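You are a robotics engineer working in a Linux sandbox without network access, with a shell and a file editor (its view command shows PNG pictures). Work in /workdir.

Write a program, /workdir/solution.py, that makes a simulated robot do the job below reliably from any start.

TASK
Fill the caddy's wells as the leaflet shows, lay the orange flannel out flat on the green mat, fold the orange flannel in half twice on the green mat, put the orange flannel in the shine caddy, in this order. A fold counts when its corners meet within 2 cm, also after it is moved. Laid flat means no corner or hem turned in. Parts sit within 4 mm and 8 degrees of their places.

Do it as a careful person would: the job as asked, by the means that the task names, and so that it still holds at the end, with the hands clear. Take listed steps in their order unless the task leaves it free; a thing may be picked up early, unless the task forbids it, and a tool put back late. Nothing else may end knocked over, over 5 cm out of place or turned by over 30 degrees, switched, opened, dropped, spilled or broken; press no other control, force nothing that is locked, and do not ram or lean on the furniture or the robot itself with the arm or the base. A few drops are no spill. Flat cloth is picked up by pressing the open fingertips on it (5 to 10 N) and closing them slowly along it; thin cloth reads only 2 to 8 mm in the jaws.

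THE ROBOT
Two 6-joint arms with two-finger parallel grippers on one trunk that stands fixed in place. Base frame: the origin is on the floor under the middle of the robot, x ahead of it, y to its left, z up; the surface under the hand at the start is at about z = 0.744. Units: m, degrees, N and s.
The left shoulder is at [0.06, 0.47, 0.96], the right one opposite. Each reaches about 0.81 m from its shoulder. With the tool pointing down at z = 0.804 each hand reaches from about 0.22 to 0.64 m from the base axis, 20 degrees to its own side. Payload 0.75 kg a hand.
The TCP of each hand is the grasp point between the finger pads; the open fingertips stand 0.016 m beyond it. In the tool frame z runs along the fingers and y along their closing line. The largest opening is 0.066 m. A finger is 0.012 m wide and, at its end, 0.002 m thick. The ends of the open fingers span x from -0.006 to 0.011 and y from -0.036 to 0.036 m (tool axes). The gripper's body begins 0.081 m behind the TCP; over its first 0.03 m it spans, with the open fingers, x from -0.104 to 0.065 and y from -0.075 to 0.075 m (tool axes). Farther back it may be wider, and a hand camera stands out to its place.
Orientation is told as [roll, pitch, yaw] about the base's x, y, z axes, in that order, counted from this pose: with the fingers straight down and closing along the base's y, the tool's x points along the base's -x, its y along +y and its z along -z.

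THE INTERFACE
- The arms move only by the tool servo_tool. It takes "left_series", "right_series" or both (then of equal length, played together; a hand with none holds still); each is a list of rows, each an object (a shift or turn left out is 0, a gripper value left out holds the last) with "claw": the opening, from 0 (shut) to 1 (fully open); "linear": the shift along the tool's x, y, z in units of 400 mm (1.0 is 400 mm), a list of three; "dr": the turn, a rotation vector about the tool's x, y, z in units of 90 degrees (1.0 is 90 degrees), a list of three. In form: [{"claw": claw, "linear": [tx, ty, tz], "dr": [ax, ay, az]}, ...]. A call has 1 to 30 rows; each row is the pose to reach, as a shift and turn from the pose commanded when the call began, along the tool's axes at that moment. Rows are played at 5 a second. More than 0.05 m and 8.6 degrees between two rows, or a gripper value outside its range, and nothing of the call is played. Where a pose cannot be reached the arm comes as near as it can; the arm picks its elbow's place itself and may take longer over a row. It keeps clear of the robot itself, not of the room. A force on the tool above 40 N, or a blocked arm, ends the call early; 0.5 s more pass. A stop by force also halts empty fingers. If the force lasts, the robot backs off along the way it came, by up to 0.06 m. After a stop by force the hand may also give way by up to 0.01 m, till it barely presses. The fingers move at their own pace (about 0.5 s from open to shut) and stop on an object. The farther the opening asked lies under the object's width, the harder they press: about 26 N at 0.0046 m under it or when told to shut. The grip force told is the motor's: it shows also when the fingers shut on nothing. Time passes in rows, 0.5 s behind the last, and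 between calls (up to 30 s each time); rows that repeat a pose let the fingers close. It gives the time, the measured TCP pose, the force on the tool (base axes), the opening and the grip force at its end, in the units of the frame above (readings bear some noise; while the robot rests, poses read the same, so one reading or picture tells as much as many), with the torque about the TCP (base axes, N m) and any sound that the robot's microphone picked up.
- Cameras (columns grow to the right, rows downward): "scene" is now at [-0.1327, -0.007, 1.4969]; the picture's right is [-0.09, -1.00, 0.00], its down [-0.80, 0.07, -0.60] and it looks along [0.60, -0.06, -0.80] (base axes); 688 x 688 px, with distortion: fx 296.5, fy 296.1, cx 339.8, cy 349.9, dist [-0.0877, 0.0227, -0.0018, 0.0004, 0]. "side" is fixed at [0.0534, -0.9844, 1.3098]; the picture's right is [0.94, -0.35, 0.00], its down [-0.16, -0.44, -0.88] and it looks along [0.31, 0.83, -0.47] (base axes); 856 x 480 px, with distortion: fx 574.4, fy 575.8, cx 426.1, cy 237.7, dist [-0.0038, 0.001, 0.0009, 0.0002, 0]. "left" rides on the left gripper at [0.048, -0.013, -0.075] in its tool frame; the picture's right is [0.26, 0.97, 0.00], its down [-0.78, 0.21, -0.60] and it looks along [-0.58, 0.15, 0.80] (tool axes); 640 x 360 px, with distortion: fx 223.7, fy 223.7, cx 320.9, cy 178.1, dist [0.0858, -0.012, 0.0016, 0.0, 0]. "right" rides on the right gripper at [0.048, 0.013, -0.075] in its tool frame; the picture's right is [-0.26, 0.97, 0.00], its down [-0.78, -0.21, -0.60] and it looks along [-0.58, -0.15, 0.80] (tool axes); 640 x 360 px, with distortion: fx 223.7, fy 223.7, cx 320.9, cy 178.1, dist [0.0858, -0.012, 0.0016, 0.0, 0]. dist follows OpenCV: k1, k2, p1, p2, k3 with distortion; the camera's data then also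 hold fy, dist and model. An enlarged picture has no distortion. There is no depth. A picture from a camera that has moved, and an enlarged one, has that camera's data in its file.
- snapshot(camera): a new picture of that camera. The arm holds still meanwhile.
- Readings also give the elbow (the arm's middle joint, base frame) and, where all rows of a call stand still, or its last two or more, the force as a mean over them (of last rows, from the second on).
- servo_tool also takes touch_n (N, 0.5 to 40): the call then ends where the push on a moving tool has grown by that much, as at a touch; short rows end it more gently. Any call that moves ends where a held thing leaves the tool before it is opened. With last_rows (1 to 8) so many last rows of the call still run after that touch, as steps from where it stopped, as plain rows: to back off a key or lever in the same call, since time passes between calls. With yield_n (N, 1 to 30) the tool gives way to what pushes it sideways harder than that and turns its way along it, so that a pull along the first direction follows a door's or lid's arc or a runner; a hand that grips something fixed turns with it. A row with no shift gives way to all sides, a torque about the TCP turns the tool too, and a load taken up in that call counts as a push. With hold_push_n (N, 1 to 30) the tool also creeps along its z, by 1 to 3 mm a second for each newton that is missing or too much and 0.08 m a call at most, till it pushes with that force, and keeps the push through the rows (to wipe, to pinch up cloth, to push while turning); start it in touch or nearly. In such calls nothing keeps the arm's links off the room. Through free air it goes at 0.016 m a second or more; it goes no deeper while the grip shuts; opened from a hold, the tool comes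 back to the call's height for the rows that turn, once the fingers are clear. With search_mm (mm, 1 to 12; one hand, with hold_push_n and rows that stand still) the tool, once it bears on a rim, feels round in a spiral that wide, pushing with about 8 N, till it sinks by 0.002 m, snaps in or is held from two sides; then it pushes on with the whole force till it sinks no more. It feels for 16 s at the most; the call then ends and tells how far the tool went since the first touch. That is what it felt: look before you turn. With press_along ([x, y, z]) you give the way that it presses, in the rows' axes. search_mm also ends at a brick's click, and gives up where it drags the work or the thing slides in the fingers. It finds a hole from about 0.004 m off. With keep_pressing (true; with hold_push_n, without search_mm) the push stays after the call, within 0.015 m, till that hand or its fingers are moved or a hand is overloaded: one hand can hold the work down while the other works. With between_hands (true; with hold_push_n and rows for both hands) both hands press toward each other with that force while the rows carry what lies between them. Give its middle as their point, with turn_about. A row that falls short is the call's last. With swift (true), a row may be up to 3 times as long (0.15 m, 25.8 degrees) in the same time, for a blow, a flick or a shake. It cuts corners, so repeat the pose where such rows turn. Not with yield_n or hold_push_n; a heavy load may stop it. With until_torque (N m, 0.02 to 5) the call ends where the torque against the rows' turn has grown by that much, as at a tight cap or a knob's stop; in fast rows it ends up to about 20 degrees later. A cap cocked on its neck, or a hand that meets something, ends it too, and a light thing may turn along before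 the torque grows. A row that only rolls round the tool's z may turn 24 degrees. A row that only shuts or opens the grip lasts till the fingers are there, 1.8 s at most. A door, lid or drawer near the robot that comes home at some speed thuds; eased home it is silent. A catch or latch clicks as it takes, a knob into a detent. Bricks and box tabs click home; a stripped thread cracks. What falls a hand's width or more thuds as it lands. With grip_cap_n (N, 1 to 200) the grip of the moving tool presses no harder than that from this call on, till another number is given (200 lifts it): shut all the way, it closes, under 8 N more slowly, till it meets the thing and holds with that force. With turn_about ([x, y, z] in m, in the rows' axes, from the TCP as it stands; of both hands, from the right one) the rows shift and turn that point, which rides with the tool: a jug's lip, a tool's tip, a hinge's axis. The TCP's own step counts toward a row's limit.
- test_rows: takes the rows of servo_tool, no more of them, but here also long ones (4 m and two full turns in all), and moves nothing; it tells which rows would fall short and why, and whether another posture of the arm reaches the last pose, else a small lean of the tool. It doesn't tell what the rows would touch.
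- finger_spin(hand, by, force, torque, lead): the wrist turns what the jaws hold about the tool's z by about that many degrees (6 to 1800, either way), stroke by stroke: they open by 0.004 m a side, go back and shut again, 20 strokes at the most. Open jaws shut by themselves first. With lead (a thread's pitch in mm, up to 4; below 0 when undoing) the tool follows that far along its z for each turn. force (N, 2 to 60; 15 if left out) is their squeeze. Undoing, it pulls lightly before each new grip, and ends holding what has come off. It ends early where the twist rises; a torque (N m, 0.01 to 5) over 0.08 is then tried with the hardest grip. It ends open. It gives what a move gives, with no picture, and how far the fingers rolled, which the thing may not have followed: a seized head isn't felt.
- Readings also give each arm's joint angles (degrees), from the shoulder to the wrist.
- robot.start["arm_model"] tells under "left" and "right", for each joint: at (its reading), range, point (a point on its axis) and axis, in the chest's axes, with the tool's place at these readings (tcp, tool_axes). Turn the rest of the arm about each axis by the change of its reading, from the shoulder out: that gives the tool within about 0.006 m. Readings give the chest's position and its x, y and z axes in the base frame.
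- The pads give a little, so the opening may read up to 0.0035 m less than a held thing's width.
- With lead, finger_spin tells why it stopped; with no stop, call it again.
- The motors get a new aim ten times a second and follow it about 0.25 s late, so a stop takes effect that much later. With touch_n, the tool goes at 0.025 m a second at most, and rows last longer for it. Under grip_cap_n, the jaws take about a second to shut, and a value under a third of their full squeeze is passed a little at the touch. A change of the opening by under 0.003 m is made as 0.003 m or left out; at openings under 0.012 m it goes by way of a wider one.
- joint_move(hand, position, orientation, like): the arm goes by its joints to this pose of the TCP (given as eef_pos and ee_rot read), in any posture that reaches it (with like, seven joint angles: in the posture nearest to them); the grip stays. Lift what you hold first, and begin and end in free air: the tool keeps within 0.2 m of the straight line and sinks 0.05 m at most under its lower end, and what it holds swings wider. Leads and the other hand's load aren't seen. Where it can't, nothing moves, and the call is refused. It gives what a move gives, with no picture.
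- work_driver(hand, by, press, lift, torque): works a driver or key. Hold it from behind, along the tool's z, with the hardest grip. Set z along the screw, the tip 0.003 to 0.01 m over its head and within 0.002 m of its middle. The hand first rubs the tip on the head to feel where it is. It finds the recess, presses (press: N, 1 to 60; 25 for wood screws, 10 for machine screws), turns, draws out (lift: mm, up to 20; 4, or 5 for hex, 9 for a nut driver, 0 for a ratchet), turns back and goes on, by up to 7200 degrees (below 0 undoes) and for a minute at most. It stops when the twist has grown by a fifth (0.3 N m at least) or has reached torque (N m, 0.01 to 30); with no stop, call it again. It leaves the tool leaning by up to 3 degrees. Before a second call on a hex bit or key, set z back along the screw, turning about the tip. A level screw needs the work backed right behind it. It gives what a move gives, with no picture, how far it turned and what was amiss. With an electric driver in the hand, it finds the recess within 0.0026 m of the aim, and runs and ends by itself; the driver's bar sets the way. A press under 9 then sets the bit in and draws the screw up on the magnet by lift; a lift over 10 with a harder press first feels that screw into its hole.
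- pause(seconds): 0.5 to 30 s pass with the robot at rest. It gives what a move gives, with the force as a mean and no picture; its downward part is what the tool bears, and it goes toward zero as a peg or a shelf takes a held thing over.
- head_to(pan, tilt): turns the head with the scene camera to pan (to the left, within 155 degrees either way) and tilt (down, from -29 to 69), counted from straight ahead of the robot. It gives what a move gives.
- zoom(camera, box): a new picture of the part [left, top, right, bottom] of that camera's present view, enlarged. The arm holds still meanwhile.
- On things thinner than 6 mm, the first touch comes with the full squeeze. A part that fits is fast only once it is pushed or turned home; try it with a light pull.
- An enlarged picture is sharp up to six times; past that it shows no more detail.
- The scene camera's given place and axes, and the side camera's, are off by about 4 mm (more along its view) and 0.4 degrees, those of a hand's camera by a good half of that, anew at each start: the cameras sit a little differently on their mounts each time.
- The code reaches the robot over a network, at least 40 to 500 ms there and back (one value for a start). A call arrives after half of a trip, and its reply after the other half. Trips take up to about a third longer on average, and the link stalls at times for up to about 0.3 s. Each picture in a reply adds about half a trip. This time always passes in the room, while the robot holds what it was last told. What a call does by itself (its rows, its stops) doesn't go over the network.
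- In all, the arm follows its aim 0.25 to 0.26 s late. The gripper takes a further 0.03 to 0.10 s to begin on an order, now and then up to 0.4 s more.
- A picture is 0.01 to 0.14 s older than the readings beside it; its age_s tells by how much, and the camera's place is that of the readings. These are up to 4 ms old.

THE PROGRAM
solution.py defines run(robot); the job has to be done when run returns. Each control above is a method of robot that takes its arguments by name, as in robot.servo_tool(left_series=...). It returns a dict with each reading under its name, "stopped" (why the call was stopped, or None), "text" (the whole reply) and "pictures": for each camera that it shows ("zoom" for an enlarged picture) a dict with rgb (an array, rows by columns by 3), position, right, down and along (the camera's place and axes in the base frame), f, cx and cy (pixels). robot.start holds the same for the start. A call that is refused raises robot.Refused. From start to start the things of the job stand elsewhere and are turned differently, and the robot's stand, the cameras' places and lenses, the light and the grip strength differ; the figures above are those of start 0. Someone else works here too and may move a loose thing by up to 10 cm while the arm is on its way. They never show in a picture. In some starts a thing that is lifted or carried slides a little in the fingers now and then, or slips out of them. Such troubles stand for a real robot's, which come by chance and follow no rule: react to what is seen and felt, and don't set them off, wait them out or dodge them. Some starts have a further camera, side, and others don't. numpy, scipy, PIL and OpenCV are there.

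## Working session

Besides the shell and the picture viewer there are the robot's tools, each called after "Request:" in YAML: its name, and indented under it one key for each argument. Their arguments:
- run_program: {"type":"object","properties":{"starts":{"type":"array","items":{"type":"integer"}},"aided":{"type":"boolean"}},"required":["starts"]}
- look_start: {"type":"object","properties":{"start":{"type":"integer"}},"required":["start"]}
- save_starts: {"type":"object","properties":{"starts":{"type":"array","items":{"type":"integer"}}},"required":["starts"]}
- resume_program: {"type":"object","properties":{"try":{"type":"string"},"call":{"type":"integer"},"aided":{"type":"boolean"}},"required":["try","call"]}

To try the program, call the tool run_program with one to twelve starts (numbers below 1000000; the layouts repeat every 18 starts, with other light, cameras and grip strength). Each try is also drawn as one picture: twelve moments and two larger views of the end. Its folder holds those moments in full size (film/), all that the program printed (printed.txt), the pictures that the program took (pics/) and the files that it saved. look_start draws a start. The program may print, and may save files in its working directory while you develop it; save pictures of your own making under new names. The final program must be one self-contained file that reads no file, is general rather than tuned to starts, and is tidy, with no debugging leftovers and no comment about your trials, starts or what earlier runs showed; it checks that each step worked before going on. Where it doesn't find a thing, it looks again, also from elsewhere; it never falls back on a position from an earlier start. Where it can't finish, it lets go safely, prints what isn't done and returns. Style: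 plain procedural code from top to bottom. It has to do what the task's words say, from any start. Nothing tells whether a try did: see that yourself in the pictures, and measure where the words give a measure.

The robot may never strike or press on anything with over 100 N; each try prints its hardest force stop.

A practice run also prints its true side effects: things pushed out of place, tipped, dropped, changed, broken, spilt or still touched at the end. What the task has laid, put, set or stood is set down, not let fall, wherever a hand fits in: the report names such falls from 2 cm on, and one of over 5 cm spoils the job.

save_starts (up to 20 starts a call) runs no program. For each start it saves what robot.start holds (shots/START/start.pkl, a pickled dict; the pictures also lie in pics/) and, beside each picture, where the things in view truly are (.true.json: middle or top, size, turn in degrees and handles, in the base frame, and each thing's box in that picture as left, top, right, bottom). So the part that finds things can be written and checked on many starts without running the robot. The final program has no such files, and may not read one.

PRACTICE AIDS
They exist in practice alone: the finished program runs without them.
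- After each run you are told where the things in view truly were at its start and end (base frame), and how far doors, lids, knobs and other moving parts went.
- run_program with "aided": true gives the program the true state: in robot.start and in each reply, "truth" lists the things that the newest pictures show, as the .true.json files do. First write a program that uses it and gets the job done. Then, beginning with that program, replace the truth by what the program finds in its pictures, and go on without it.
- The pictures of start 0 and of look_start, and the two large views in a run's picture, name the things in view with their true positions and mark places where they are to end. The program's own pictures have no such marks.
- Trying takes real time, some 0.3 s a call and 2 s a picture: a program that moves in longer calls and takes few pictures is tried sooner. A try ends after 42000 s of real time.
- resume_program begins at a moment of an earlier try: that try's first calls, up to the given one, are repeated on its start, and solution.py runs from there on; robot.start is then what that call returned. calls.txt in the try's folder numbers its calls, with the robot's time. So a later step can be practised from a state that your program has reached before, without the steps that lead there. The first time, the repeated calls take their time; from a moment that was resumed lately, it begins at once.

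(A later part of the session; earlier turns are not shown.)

Request:
run_program:
  starts: [60,61,62,63,64,65,66,67,68,69,70,71]
  aided: true

```text
start 60: the program ran to its end; ended at 1001 s after 588 calls; force stops 0; side effects: none; picture: runs/125_start60/film.png
truly, at the start (base frame, m): wax tin middle [0.394, 0.424, 0.753], turned 115.0 degrees; dauber middle [0.274, 0.415, 0.779], turned 19.0 degrees; cream jar middle [0.301, 0.221, 0.764], turned 175.0 degrees; edge dye bottle middle [0.315, 0.492, 0.777], turned -34.0 degrees; orange flannel middle [0.558, 0.343, 0.756], its own corners [[0.583, 0.334, 0.741], [0.557, 0.244, 0.741], [0.604, 0.265, 0.744], [0.483, 0.371, 0.741]], 31% lying open; green mat top [0.445, -0.035, 0.744], turned -90.0 degrees; caddy top [0.475, -0.36, 0.746], turned -90.0 degrees; steel shank middle [0.38, 0.573, 0.76], turned 0.0 degrees; heel dowel middle [0.472, 0.575, 0.769], turned 0.0 degrees; heel dowel middle [0.517, 0.575, 0.769], turned 0.0 degrees; rubber top piece middle [0.344, 0.635, 0.762], turned 0.0 degrees; cork filler middle [0.447, 0.636, 0.76], turned 0.0 degrees; toe plate middle [0.541, 0.635, 0.761], turned 0.0 degrees; dark heel lift middle [0.344, 0.723, 0.761], turned 0.0 degrees
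truly, at the end (base frame, m): wax tin middle [0.331, -0.278, 0.759], turned 33.0 degrees; dauber middle [0.331, -0.34, 0.785], turned -55.0 degrees; cream jar middle [0.331, -0.397, 0.77], turned 32.0 degrees; edge dye bottle middle [0.332, -0.454, 0.783], turned 132.0 degrees; orange flannel middle [0.403, -0.094, 0.749], its own corners [[0.353, -0.019, 0.747], [0.376, -0.053, 0.747], [0.343, -0.026, 0.749], [0.34, -0.025, 0.746]], 26% lying open; green mat top [0.445, -0.035, 0.744], turned -90.0 degrees; caddy top [0.475, -0.36, 0.746], turned -90.0 degrees; rubber top piece middle [0.344, 0.635, 0.762], turned 0.0 degrees; steel shank middle [0.38, 0.573, 0.76], turned 0.0 degrees; dark heel lift middle [0.344, 0.723, 0.761], turned 0.0 degrees; cork filler middle [0.447, 0.636, 0.76], turned 0.0 degrees; heel dowel middle [0.472, 0.575, 0.769], turned 0.0 degrees; dark heel lift middle [0.444, 0.723, 0.761], turned 0.0 degrees; parts board middle [0.445, 0.715, 0.756], turned -90.0 degrees; heel dowel middle [0.517, 0.575, 0.769], turned 0.0 degrees; leather sole middle [0.445, 0.823, 0.768], turned 0.0 degrees
A step failed: the flannel did not lie as it should after crimp_packet
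Not done: fold it twice; put it in the caddy

start 61: the program ran to its end; ended at 1060 s after 596 calls; force stops 0; side effects: none; picture: runs/125_start61/film.png
truly, at the start (base frame, m): wax tin middle [0.327, 0.327, 0.753], turned 171.0 degrees; dauber middle [0.307, 0.157, 0.779], turned -72.0 degrees; cream jar middle [0.402, 0.125, 0.764], turned -127.0 degrees; edge dye bottle middle [0.305, 0.067, 0.777], turned -38.0 degrees; orange flannel middle [0.548, 0.2, 0.755], its own corners [[0.584, 0.195, 0.741], [0.605, 0.104, 0.741], [0.622, 0.14, 0.743], [0.471, 0.199, 0.741]], 32% lying open; green mat top [0.445, -0.135, 0.744], turned -90.0 degrees; caddy top [0.475, -0.46, 0.746], turned -90.0 degrees; steel shank middle [0.38, 0.473, 0.76], turned 0.0 degrees; shine caddy middle [0.435, -0.46, 0.756], turned -90.0 degrees; heel dowel middle [0.473, 0.475, 0.769], turned 0.0 degrees; leaflet middle [0.724, -0.276, 0.873], turned -93.0 degrees; heel dowel middle [0.518, 0.475, 0.769], turned 0.0 degrees; rubber top piece middle [0.344, 0.535, 0.762], turned 0.0 degrees; cork filler middle [0.447, 0.536, 0.76], turned 0.0 degrees
truly, at the end (base frame, m): wax tin middle [0.335, -0.378, 0.759], turned 97.0 degrees; dauber middle [0.334, -0.441, 0.785], turned -70.0 degrees; cream jar middle [0.333, -0.498, 0.77], turned 98.0 degrees; edge dye bottle middle [0.334, -0.555, 0.783], turned -169.0 degrees; orange flannel middle [0.485, -0.47, 0.751], its own corners [[0.481, -0.378, 0.758], [0.477, -0.378, 0.756], [0.477, -0.376, 0.752], [0.466, -0.387, 0.759]], 26% lying open; green mat top [0.445, -0.135, 0.744], turned -90.0 degrees; caddy top [0.478, -0.461, 0.746], turned -90.0 degrees; dark heel lift middle [0.344, 0.623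, 0.761], turned 0.0 degrees; rubber top piece middle [0.344, 0.535, 0.762], turned 0.0 degrees; dark heel lift middle [0.444, 0.623, 0.761], turned 0.0 degrees; steel shank middle [0.38, 0.473, 0.76], turned 0.0 degrees; cork filler middle [0.447, 0.536, 0.76], turned 0.0 degrees; leather sole middle [0.445, 0.723, 0.768], turned 0.0 degrees; parts board middle [0.445, 0.615, 0.756], turned -90.0 degrees; heel dowel middle [0.473, 0.475, 0.769], turned 0.0 degrees; shine caddy middle [0.438, -0.461, 0.756], turned -90.0 degrees

start 62: the program ran to its end; ended at 1003 s after 562 calls; force stops 0; side effects: none; picture: runs/125_start62/film.png
truly, at the start (base frame, m): wax tin middle [0.316, 0.468, 0.753], turned -174.0 degrees; dauber middle [0.309, 0.185, 0.779], turned -164.0 degrees; cream jar middle [0.394, 0.194, 0.764], turned 44.0 degrees; edge dye bottle middle [0.406, 0.272, 0.777], turned 138.0 degrees; orange flannel middle [0.556, 0.33, 0.755], its own corners [[0.589, 0.316, 0.741], [0.557, 0.23, 0.743], [0.543, 0.22, 0.741], [0.475, 0.381, 0.741]], 39% lying open; green mat top [0.445, -0.035, 0.744], turned -90.0 degrees; caddy top [0.475, -0.36, 0.746], turned -90.0 degrees; shine caddy middle [0.435, -0.36, 0.756], turned -90.0 degrees; heel dowel middle [0.473, 0.575, 0.769], turned 0.0 degrees; steel shank middle [0.38, 0.573, 0.76], turned 0.0 degrees; heel dowel middle [0.518, 0.575, 0.769], turned 0.0 degrees; leaflet middle [0.739, -0.156, 0.873], turned -87.0 degrees; cork filler middle [0.447, 0.636, 0.76], turned 0.0 degrees; rubber top piece middle [0.344, 0.635, 0.762], turned 0.0 degrees
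truly, at the end (base frame, m): wax tin middle [0.333, -0.277, 0.759], turned 99.0 degrees; dauber middle [0.33, -0.34, 0.785], turned -172.0 degrees; cream jar middle [0.33, -0.397, 0.77], turned -103.0 degrees; edge dye bottle middle [0.33, -0.455, 0.783], turned -22.0 degrees; orange flannel middle [0.475, -0.366, 0.75], its own corners [[0.46, -0.278, 0.754], [0.462, -0.271, 0.752], [0.468, -0.275, 0.749], [0.462, -0.276, 0.748]], 26% lying open; green mat top [0.445, -0.035, 0.744], turned -90.0 degrees; caddy top [0.474, -0.36, 0.746], turned -90.0 degrees; rubber top piece middle [0.344, 0.635, 0.762], turned 0.0 degrees; steel shank middle [0.38, 0.573, 0.76], turned 0.0 degrees; dark heel lift middle [0.344, 0.723, 0.761], turned 0.0 degrees; cork filler middle [0.447, 0.636, 0.76], turned 0.0 degrees; heel dowel middle [0.473, 0.575, 0.769], turned 0.0 degrees; dark heel lift middle [0.444, 0.723, 0.761], turned 0.0 degrees; parts board middle [0.445, 0.715, 0.756], turned -90.0 degrees; heel dowel middle [0.518, 0.575, 0.769], turned 0.0 degrees; leather sole middle [0.445, 0.823, 0.768], turned 0.0 degrees

start 63: the program ran to its end; ended at 943 s after 610 calls; force stops 0; side effects: none; picture: runs/125_start63/film.png
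truly, at the start (base frame, m): wax tin middle [0.348, 0.399, 0.753], turned 103.0 degrees; dauber middle [0.3, 0.301, 0.779], turned 110.0 degrees; cream jar middle [0.374, 0.479, 0.764], turned -29.0 degrees; edge dye bottle middle [0.424, 0.316, 0.777], turned 65.0 degrees; orange flannel middle [0.589, 0.411, 0.756], its own corners [[0.614, 0.402, 0.741], [0.597, 0.319, 0.741], [0.643, 0.329, 0.742], [0.491, 0.436, 0.741]], 34% lying open; green mat top [0.445, 0.065, 0.744], turned -90.0 degrees; caddy top [0.475, -0.26, 0.746], turned -90.0 degrees; steel shank middle [0.38, 0.673, 0.76], turned 0.0 degrees; heel dowel middle [0.473, 0.675, 0.769], turned 0.0 degrees; heel dowel middle [0.518, 0.675, 0.769], turned 0.0 degrees; rubber top piece middle [0.344, 0.735, 0.762], turned 0.0 degrees; cork filler middle [0.447, 0.736, 0.76], turned 0.0 degrees; shine caddy middle [0.435, -0.26, 0.756], turned -90.0 degrees; toe plate middle [0.541, 0.735, 0.761], turned 0.0 degrees
truly, at the end (base frame, m): wax tin middle [0.332, -0.176, 0.759], turned 1.0 degrees; dauber middle [0.332, -0.239, 0.785], turned 93.0 degrees; cream jar middle [0.332, -0.297, 0.77], turned -93.0 degrees; edge dye bottle middle [0.332, -0.354, 0.783], turned 48.0 degrees; orange flannel middle [0.417, -0.012, 0.748], its own corners [[0.338, 0.044, 0.756], [0.355, 0.052, 0.748], [0.358, 0.045, 0.745], [0.344, 0.046, 0.755]], 27% lying open; green mat top [0.445, 0.065, 0.744], turned -90.0 degrees; caddy top [0.476, -0.26, 0.746], turned -90.0 degrees; steel shank middle [0.38, 0.673, 0.76], turned 0.0 degrees; rubber top piece middle [0.344, 0.735, 0.762], turned 0.0 degrees; heel dowel middle [0.473, 0.675, 0.769], turned 0.0 degrees; cork filler middle [0.447, 0.736, 0.76], turned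 0.0 degrees; dark heel lift middle [0.344, 0.823, 0.761], turned 0.0 degrees; toe half middle [0.478, -0.698, 0.761], turned 0.0 degrees; heel dowel middle [0.518, 0.675, 0.769], turned 0.0 degrees; toe half middle [0.477, -0.782, 0.761], turned 0.0 degrees; dark heel lift middle [0.444, 0.823, 0.761], turned 0.0 degrees
A step failed: the flannel did not lie as it should after crimp_packet
Not done: fold it twice; put it in the caddy

start 64: the program ran to its end; ended at 1413 s after 730 calls; force stops 0; side effects: none; picture: runs/125_start64/film.png
truly, at the start (base frame, m): wax tin middle [0.362, 0.267, 0.753], turned 124.0 degrees; dauber middle [0.502, 0.32, 0.779], turned -89.0 degrees; cream jar middle [0.381, 0.115, 0.764], turned -20.0 degrees; edge dye bottle middle [0.475, 0.092, 0.777], turned 46.0 degrees; orange flannel middle [0.651, 0.185, 0.758], its own corners [[0.677, 0.177, 0.741], [0.64, 0.088, 0.741], [0.698, 0.104, 0.75], [0.555, 0.264, 0.742]], 30% lying open; green mat top [0.495, -0.135, 0.744], turned -90.0 degrees; caddy top [0.525, -0.46, 0.746], turned -90.0 degrees; steel shank middle [0.43, 0.473, 0.76], turned 0.0 degrees
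truly, at the end (base frame, m): wax tin middle [0.381, -0.376, 0.759], turned 61.0 degrees; dauber middle [0.381, -0.44, 0.785], turned 125.0 degrees; cream jar middle [0.381, -0.496, 0.77], turned -154.0 degrees; edge dye bottle middle [0.381, -0.554, 0.783], turned -94.0 degrees; orange flannel middle [0.525, -0.462, 0.75], its own corners [[0.513, -0.372, 0.757], [0.516, -0.372, 0.755], [0.515, -0.369, 0.747], [0.518, -0.374, 0.764]], 26% lying open; green mat top [0.495, -0.135, 0.744], turned -90.0 degrees; caddy top [0.525, -0.46, 0.746], turned -90.0 degrees; dark heel lift middle [0.394, 0.623, 0.761], turned 0.0 degrees; rubber top piece middle [0.394, 0.535, 0.762], turned 0.0 degrees; steel shank middle [0.43, 0.473, 0.76], turned 0.0 degrees; dark heel lift middle [0.494, 0.623, 0.761], turned 0.0 degrees; leather sole middle [0.495, 0.723, 0.768], turned 0.0 degrees; cork filler middle [0.497, 0.536, 0.76], turned 0.0 degrees; parts board middle [0.495, 0.615, 0.756], turned -90.0 degrees; shine caddy middle [0.485, -0.46, 0.756], turned -90.0 degrees; heel dowel middle [0.523, 0.475, 0.769], turned 0.0 degrees

start 65: the program ran to its end; ended at 902 s after 610 calls; force stops 0; side effects: none; picture: runs/125_start65/film.png
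truly, at the start (base frame, m): wax tin middle [0.306, 0.321, 0.753], turned -24.0 degrees; dauber middle [0.272, 0.21, 0.779], turned -115.0 degrees; cream jar middle [0.415, 0.285, 0.764], turned -65.0 degrees; edge dye bottle middle [0.326, 0.234, 0.777], turned -170.0 degrees; orange flannel middle [0.534, 0.423, 0.756], its own corners [[0.554, 0.404, 0.741], [0.521, 0.324, 0.761], [0.565, 0.345, 0.751], [0.458, 0.468, 0.741]], 29% lying open; green mat top [0.445, 0.015, 0.744], turned -90.0 degrees; caddy top [0.475, -0.31, 0.746], turned -90.0 degrees; shine caddy middle [0.435, -0.31, 0.756], turned -90.0 degrees
truly, at the end (base frame, m): wax tin middle [0.331, -0.227, 0.759], turned -83.0 degrees; dauber middle [0.331, -0.29, 0.785], turned -33.0 degrees; cream jar middle [0.332, -0.346, 0.77], turned -91.0 degrees; edge dye bottle middle [0.331, -0.405, 0.783], turned -171.0 degrees; orange flannel middle [0.475, -0.3, 0.75], its own corners [[0.462, -0.212, 0.759], [0.466, -0.207, 0.755], [0.468, -0.208, 0.752], [0.464, -0.207, 0.749]], 26% lying open; green mat top [0.445, 0.015, 0.744], turned -90.0 degrees; caddy top [0.475, -0.31, 0.746], turned -90.0 degrees; rubber top piece middle [0.344, 0.685, 0.762], turned 0.0 degrees; steel shank middle [0.38, 0.623, 0.76], turned 0.0 degrees; dark heel lift middle [0.344, 0.773, 0.761], turned 0.0 degrees; cork filler middle [0.447, 0.686, 0.76], turned 0.0 degrees; heel dowel middle [0.472, 0.625, 0.769], turned 0.0 degrees; dark heel lift middle [0.444, 0.773, 0.761], turned 0.0 degrees; heel dowel middle [0.517, 0.625, 0.769], turned 0.0 degrees; toe half middle [0.478, -0.748, 0.761], turned 0.0 degrees; parts board middle [0.445, 0.765, 0.756], turned -90.0 degrees

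start 66: the program ran to its end; ended at 956 s after 617 calls; force stops 0; side effects: none; picture: runs/125_start66/film.png
truly, at the start (base frame, m): wax tin middle [0.24, 0.217, 0.753], turned 143.0 degrees; dauber middle [0.265, 0.424, 0.779], turned 169.0 degrees; cream jar middle [0.317, 0.267, 0.764], turned -90.0 degrees; edge dye bottle middle [0.333, 0.174, 0.777], turned -100.0 degrees; orange flannel middle [0.496, 0.279, 0.756], its own corners [[0.525, 0.268, 0.741], [0.498, 0.177, 0.741], [0.547, 0.194, 0.744], [0.43, 0.31, 0.741]], 29% lying open; green mat top [0.395, -0.085, 0.744], turned -90.0 degrees; caddy top [0.425, -0.41, 0.746], turned -90.0 degrees; leaflet middle [0.684, -0.172, 0.873], turned -89.0 degrees; steel shank middle [0.33, 0.523, 0.76], turned 0.0 degrees; heel dowel middle [0.423, 0.525, 0.769], turned 0.0 degrees; heel dowel middle [0.468, 0.525, 0.769], turned 0.0 degrees; shine caddy middle [0.385, -0.41, 0.756], turned -90.0 degrees; rubber top piece middle [0.294, 0.585, 0.762], turned 0.0 degrees; cork filler middle [0.397, 0.586, 0.76], turned 0.0 degrees
truly, at the end (base frame, m): wax tin middle [0.282, -0.326, 0.759], turned 21.0 degrees; dauber middle [0.282, -0.391, 0.785], turned 129.0 degrees; cream jar middle [0.281, -0.447, 0.77], turned 108.0 degrees; edge dye bottle middle [0.282, -0.505, 0.783], turned 119.0 degrees; orange flannel middle [0.426, -0.423, 0.752], its own corners [[0.415, -0.329, 0.748], [0.44, -0.459, 0.749], [0.432, -0.342, 0.749], [0.399, -0.337, 0.747]], 25% lying open; green mat top [0.395, -0.085, 0.744], turned -90.0 degrees; caddy top [0.425, -0.41, 0.746], turned -90.0 degrees; rubber top piece middle [0.294, 0.585, 0.762], turned 0.0 degrees; dark heel lift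 middle [0.294, 0.673, 0.761], turned 0.0 degrees; steel shank middle [0.33, 0.523, 0.76], turned 0.0 degrees; cork filler middle [0.397, 0.586, 0.76], turned 0.0 degrees; dark heel lift middle [0.394, 0.673, 0.761], turned 0.0 degrees; parts board middle [0.395, 0.665, 0.756], turned -90.0 degrees; heel dowel middle [0.423, 0.525, 0.769], turned 0.0 degrees; leather sole middle [0.395, 0.773, 0.768], turned 0.0 degrees; heel dowel middle [0.468, 0.525, 0.769], turned 0.0 degrees
A step failed: the flannel did not lie as it should after stow
Not done: put it in the caddy

start 67: the program ran to its end; ended at 999 s after 583 calls; force stops 0; side effects: none; picture: runs/125_start67/film.png
truly, at the start (base frame, m): wax tin middle [0.392, 0.175, 0.753], turned -165.0 degrees; dauber middle [0.297, 0.221, 0.779], turned -165.0 degrees; cream jar middle [0.405, 0.387, 0.764], turned 174.0 degrees; edge dye bottle middle [0.305, 0.151, 0.777], turned 132.0 degrees; orange flannel middle [0.583, 0.25, 0.759], its own corners [[0.606, 0.224, 0.741], [0.567, 0.163, 0.763], [0.607, 0.157, 0.741], [0.512, 0.289, 0.741]], 28% lying open; green mat top [0.445, -0.085, 0.744], turned -90.0 degrees; caddy top [0.475, -0.41, 0.746], turned -90.0 degrees; steel shank middle [0.38, 0.523, 0.76], turned 0.0 degrees; heel dowel middle [0.472, 0.525, 0.769], turned 0.0 degrees; shine caddy middle [0.435, -0.41, 0.756], turned -90.0 degrees; heel dowel middle [0.517, 0.525, 0.769], turned 0.0 degrees; rubber top piece middle [0.344, 0.585, 0.762], turned 0.0 degrees
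truly, at the end (base frame, m): wax tin middle [0.331, -0.325, 0.759], turned 121.0 degrees; dauber middle [0.33, -0.388, 0.785], turned -166.0 degrees; cream jar middle [0.329, -0.444, 0.77], turned -11.0 degrees; edge dye bottle middle [0.329, -0.503, 0.783], turned -5.0 degrees; orange flannel middle [0.376, -0.011, 0.746], its own corners [[0.244, 0.058, 0.746], [0.24, 0.053, 0.741], [0.516, 0.049, 0.75], [0.513, 0.048, 0.754]], 50% lying open; green mat top [0.445, -0.085, 0.744], turned -90.0 degrees; caddy top [0.473, -0.409, 0.746], turned -90.0 degrees; rubber top piece middle [0.344, 0.585, 0.762], turned 0.0 degrees; dark heel lift middle [0.344, 0.673, 0.761], turned 0.0 degrees; steel shank middle [0.38, 0.523, 0.76], turned 0.0 degrees; cork filler middle [0.447, 0.586, 0.76], turned 0.0 degrees; dark heel lift middle [0.444, 0.673, 0.761], turned 0.0 degrees; parts board middle [0.445, 0.665, 0.756], turned -90.0 degrees; heel dowel middle [0.472, 0.525, 0.769], turned 0.0 degrees; leather sole middle [0.445, 0.773, 0.768], turned 0.0 degrees; heel dowel middle [0.517, 0.525, 0.769], turned 0.0 degrees
A step failed: the flannel did not lie as it should after second_fold
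Not done: fold it twice; put it in the caddy

start 68: the program ran to its end; ended at 1674 s after 978 calls; force stops 0; side effects: none; picture: runs/125_start68/film.png
truly, at the start (base frame, m): wax tin middle [0.238, 0.553, 0.753], turned 163.0 degrees; dauber middle [0.225, 0.315, 0.779], turned -136.0 degrees; cream jar middle [0.325, 0.525, 0.764], turned -42.0 degrees; edge dye bottle middle [0.285, 0.387, 0.777], turned -92.0 degrees; orange flannel middle [0.476, 0.44, 0.755], its own corners [[0.515, 0.427, 0.741], [0.477, 0.343, 0.741], [0.482, 0.336, 0.743], [0.403, 0.479, 0.742]], 37% lying open; green mat top [0.345, 0.065, 0.744], turned -90.0 degrees; caddy top [0.375, -0.26, 0.746], turned -90.0 degrees; heel dowel middle [0.373, 0.675, 0.769], turned 0.0 degrees; heel dowel middle [0.418, 0.675, 0.769], turned 0.0 degrees; steel shank middle [0.28, 0.673, 0.76], turned 0.0 degrees; leaflet middle [0.627, -0.011, 0.873], turned -94.0 degrees; shine caddy middle [0.335, -0.26, 0.756], turned -90.0 degrees; cork filler middle [0.347, 0.736, 0.76], turned 0.0 degrees; toe plate middle [0.441, 0.735, 0.761], turned 0.0 degrees; rubber top piece middle [0.244, 0.735, 0.762], turned 0.0 degrees
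truly, at the end (base frame, m): wax tin middle [0.232, -0.175, 0.759], turned 94.0 degrees; dauber middle [0.231, -0.237, 0.785], turned 169.0 degrees; cream jar middle [0.23, -0.295, 0.77], turned 168.0 degrees; edge dye bottle middle [0.231, -0.351, 0.783], turned -53.0 degrees; orange flannel middle [0.372, -0.258, 0.75], its own corners [[0.347, -0.176, 0.754], [0.356, -0.167, 0.753], [0.357, -0.166, 0.751], [0.354, -0.165, 0.751]], 26% lying open; green mat top [0.345, 0.065, 0.744], turned -90.0 degrees; caddy top [0.374, -0.258, 0.746], turned -90.0 degrees; steel shank middle [0.28, 0.673, 0.76], turned 0.0 degrees; heel dowel middle [0.373, 0.675, 0.769], turned 0.0 degrees; rubber top piece middle [0.244, 0.735, 0.762], turned 0.0 degrees; toe half middle [0.378, -0.698, 0.761], turned 0.0 degrees; cork filler middle [0.347, 0.736, 0.76], turned 0.0 degrees; heel dowel middle [0.418, 0.675, 0.769], turned 0.0 degrees; toe half middle [0.377, -0.782, 0.761], turned 0.0 degrees; toe plate middle [0.441, 0.735, 0.761], turned 0.0 degrees; dark heel lift middle [0.244, 0.823, 0.761], turned 0.0 degrees

start 69: the program ran to its end; ended at 1124 s after 587 calls; force stops 0; side effects: none; picture: runs/125_start69/film.png
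truly, at the start (base frame, m): wax tin middle [0.305, 0.451, 0.753], turned -14.0 degrees; dauber middle [0.274, 0.308, 0.779], turned -147.0 degrees; cream jar middle [0.338, 0.293, 0.764], turned 168.0 degrees; edge dye bottle middle [0.393, 0.421, 0.777], turned -177.0 degrees; orange flannel middle [0.549, 0.348, 0.758], its own corners [[0.582, 0.312, 0.741], [0.537, 0.237, 0.741], [0.568, 0.292, 0.757], [0.469, 0.43, 0.741]], 30% lying open; green mat top [0.445, 0.015, 0.744], turned -90.0 degrees; caddy top [0.475, -0.31, 0.746], turned -90.0 degrees; shine caddy middle [0.435, -0.31, 0.756], turned -90.0 degrees; steel shank middle [0.38, 0.623, 0.76], turned 0.0 degrees; heel dowel middle [0.473, 0.625, 0.769], turned 0.0 degrees; heel dowel middle [0.518, 0.625, 0.769], turned 0.0 degrees
truly, at the end (base frame, m): wax tin middle [0.331, -0.229, 0.759], turned -95.0 degrees; dauber middle [0.331, -0.292, 0.785], turned -151.0 degrees; cream jar middle [0.331, -0.348, 0.77], turned 138.0 degrees; edge dye bottle middle [0.332, -0.407, 0.783], turned 157.0 degrees; orange flannel middle [0.473, -0.314, 0.751], its own corners [[0.454, -0.23, 0.767], [0.456, -0.225, 0.748], [0.459, -0.225, 0.75], [0.457, -0.219, 0.755]], 26% lying open; green mat top [0.445, 0.015, 0.744], turned -90.0 degrees; caddy top [0.475, -0.311, 0.746], turned -90.0 degrees; rubber top piece middle [0.344, 0.685, 0.762], turned 0.0 degrees; steel shank middle [0.38, 0.623, 0.76], turned 0.0 degrees; dark heel lift middle [0.344, 0.773, 0.761], turned 0.0 degrees; cork filler middle [0.447, 0.686, 0.76], turned 0.0 degrees; heel dowel middle [0.473, 0.625, 0.769], turned 0.0 degrees; dark heel lift middle [0.444, 0.773, 0.761], turned 0.0 degrees; toe half middle [0.478, -0.748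, 0.761], turned 0.0 degrees; heel dowel middle [0.518, 0.625, 0.769], turned 0.0 degrees; parts board middle [0.445, 0.765, 0.756], turned -90.0 degrees

start 70: the program ran to its end; ended at 860 s after 581 calls; force stops 0; side effects: none; picture: runs/125_start70/film.png
truly, at the start (base frame, m): wax tin middle [0.326, 0.432, 0.753], turned -46.0 degrees; dauber middle [0.463, 0.463, 0.779], turned -102.0 degrees; cream jar middle [0.451, 0.294, 0.764], turned 157.0 degrees; edge dye bottle middle [0.341, 0.328, 0.777], turned 33.0 degrees; orange flannel middle [0.623, 0.375, 0.757], its own corners [[0.663, 0.368, 0.741], [0.658, 0.281, 0.741], [0.696, 0.303, 0.743], [0.518, 0.397, 0.741]], 30% lying open; green mat top [0.495, 0.015, 0.744], turned -90.0 degrees; caddy top [0.525, -0.31, 0.746], turned -90.0 degrees; steel shank middle [0.43, 0.623, 0.76], turned 0.0 degrees; heel dowel middle [0.523, 0.625, 0.769], turned 0.0 degrees; heel dowel middle [0.568, 0.625, 0.769], turned 0.0 degrees; rubber top piece middle [0.394, 0.685, 0.762], turned 0.0 degrees; cork filler middle [0.497, 0.686, 0.76], turned 0.0 degrees
truly, at the end (base frame, m): wax tin middle [0.384, -0.228, 0.759], turned -123.0 degrees; dauber middle [0.381, -0.29, 0.785], turned -148.0 degrees; cream jar middle [0.382, -0.349, 0.77], turned 125.0 degrees; edge dye bottle middle [0.382, -0.405, 0.783], turned 24.0 degrees; orange flannel middle [0.522, -0.306, 0.75], its own corners [[0.51, -0.215, 0.753], [0.513, -0.212, 0.752], [0.511, -0.215, 0.75], [0.506, -0.216, 0.75]], 26% lying open; green mat top [0.495, 0.015, 0.744], turned -90.0 degrees; caddy top [0.525, -0.31, 0.746], turned -90.0 degrees; rubber top piece middle [0.394, 0.685, 0.762], turned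 0.0 degrees; steel shank middle [0.43, 0.623, 0.76], turned 0.0 degrees; dark heel lift middle [0.394, 0.773, 0.761], turned 0.0 degrees; cork filler middle [0.497, 0.686, 0.76], turned 0.0 degrees; heel dowel middle [0.523, 0.625, 0.769], turned 0.0 degrees; dark heel lift middle [0.494, 0.773, 0.761], turned 0.0 degrees; parts board middle [0.495, 0.765, 0.756], turned -90.0 degrees; toe half middle [0.528, -0.748, 0.761], turned 0.0 degrees; heel dowel middle [0.568, 0.625, 0.769], turned 0.0 degrees

start 71: the program ran to its end; ended at 1215 s after 760 calls; force stops 0; side effects: none; picture: runs/125_start71/film.png
truly, at the start (base frame, m): wax tin middle [0.442, 0.344, 0.753], turned -144.0 degrees; dauber middle [0.472, 0.154, 0.779], turned -143.0 degrees; cream jar middle [0.358, 0.198, 0.764], turned -116.0 degrees; edge dye bottle middle [0.357, 0.264, 0.777], turned 8.0 degrees; orange flannel middle [0.558, 0.2, 0.756], its own corners [[0.594, 0.169, 0.741], [0.555, 0.093, 0.741], [0.59, 0.123, 0.757], [0.467, 0.304, 0.741]], 32% lying open; green mat top [0.495, -0.135, 0.744], turned -90.0 degrees; caddy top [0.525, -0.46, 0.746], turned -90.0 degrees; steel shank middle [0.43, 0.473, 0.76], turned 0.0 degrees; heel dowel middle [0.523, 0.475, 0.769], turned 0.0 degrees; rubber top piece middle [0.394, 0.535, 0.762], turned 0.0 degrees; heel dowel middle [0.568, 0.475, 0.769], turned 0.0 degrees; cork filler middle [0.497, 0.536, 0.76], turned 0.0 degrees
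truly, at the end (base frame, m): wax tin middle [0.383, -0.376, 0.759], turned 134.0 degrees; dauber middle [0.381, -0.44, 0.785], turned 64.0 degrees; cream jar middle [0.381, -0.498, 0.77], turned 117.0 degrees; edge dye bottle middle [0.381, -0.555, 0.783], turned -138.0 degrees; orange flannel middle [0.529, -0.47, 0.751], its own corners [[0.516, -0.379, 0.758], [0.512, -0.38, 0.758], [0.514, -0.38, 0.751], [0.504, -0.388, 0.764]], 26% lying open; green mat top [0.495, -0.135, 0.744], turned -90.0 degrees; caddy top [0.525, -0.46, 0.746], turned -90.0 degrees; dark heel lift middle [0.394, 0.623, 0.761], turned 0.0 degrees; rubber top piece middle [0.394, 0.535, 0.762], turned 0.0 degrees; steel shank middle [0.43, 0.473, 0.76], turned 0.0 degrees; dark heel lift middle [0.494, 0.623, 0.761], turned 0.0 degrees; leather sole middle [0.495, 0.723, 0.768], turned 0.0 degrees; cork filler middle [0.497, 0.536, 0.76], turned 0.0 degrees; parts board middle [0.495, 0.615, 0.756], turned -90.0 degrees; shine caddy middle [0.485, -0.46, 0.756], turned -90.0 degrees; heel dowel middle [0.523, 0.475, 0.769], turned 0.0 degrees
```

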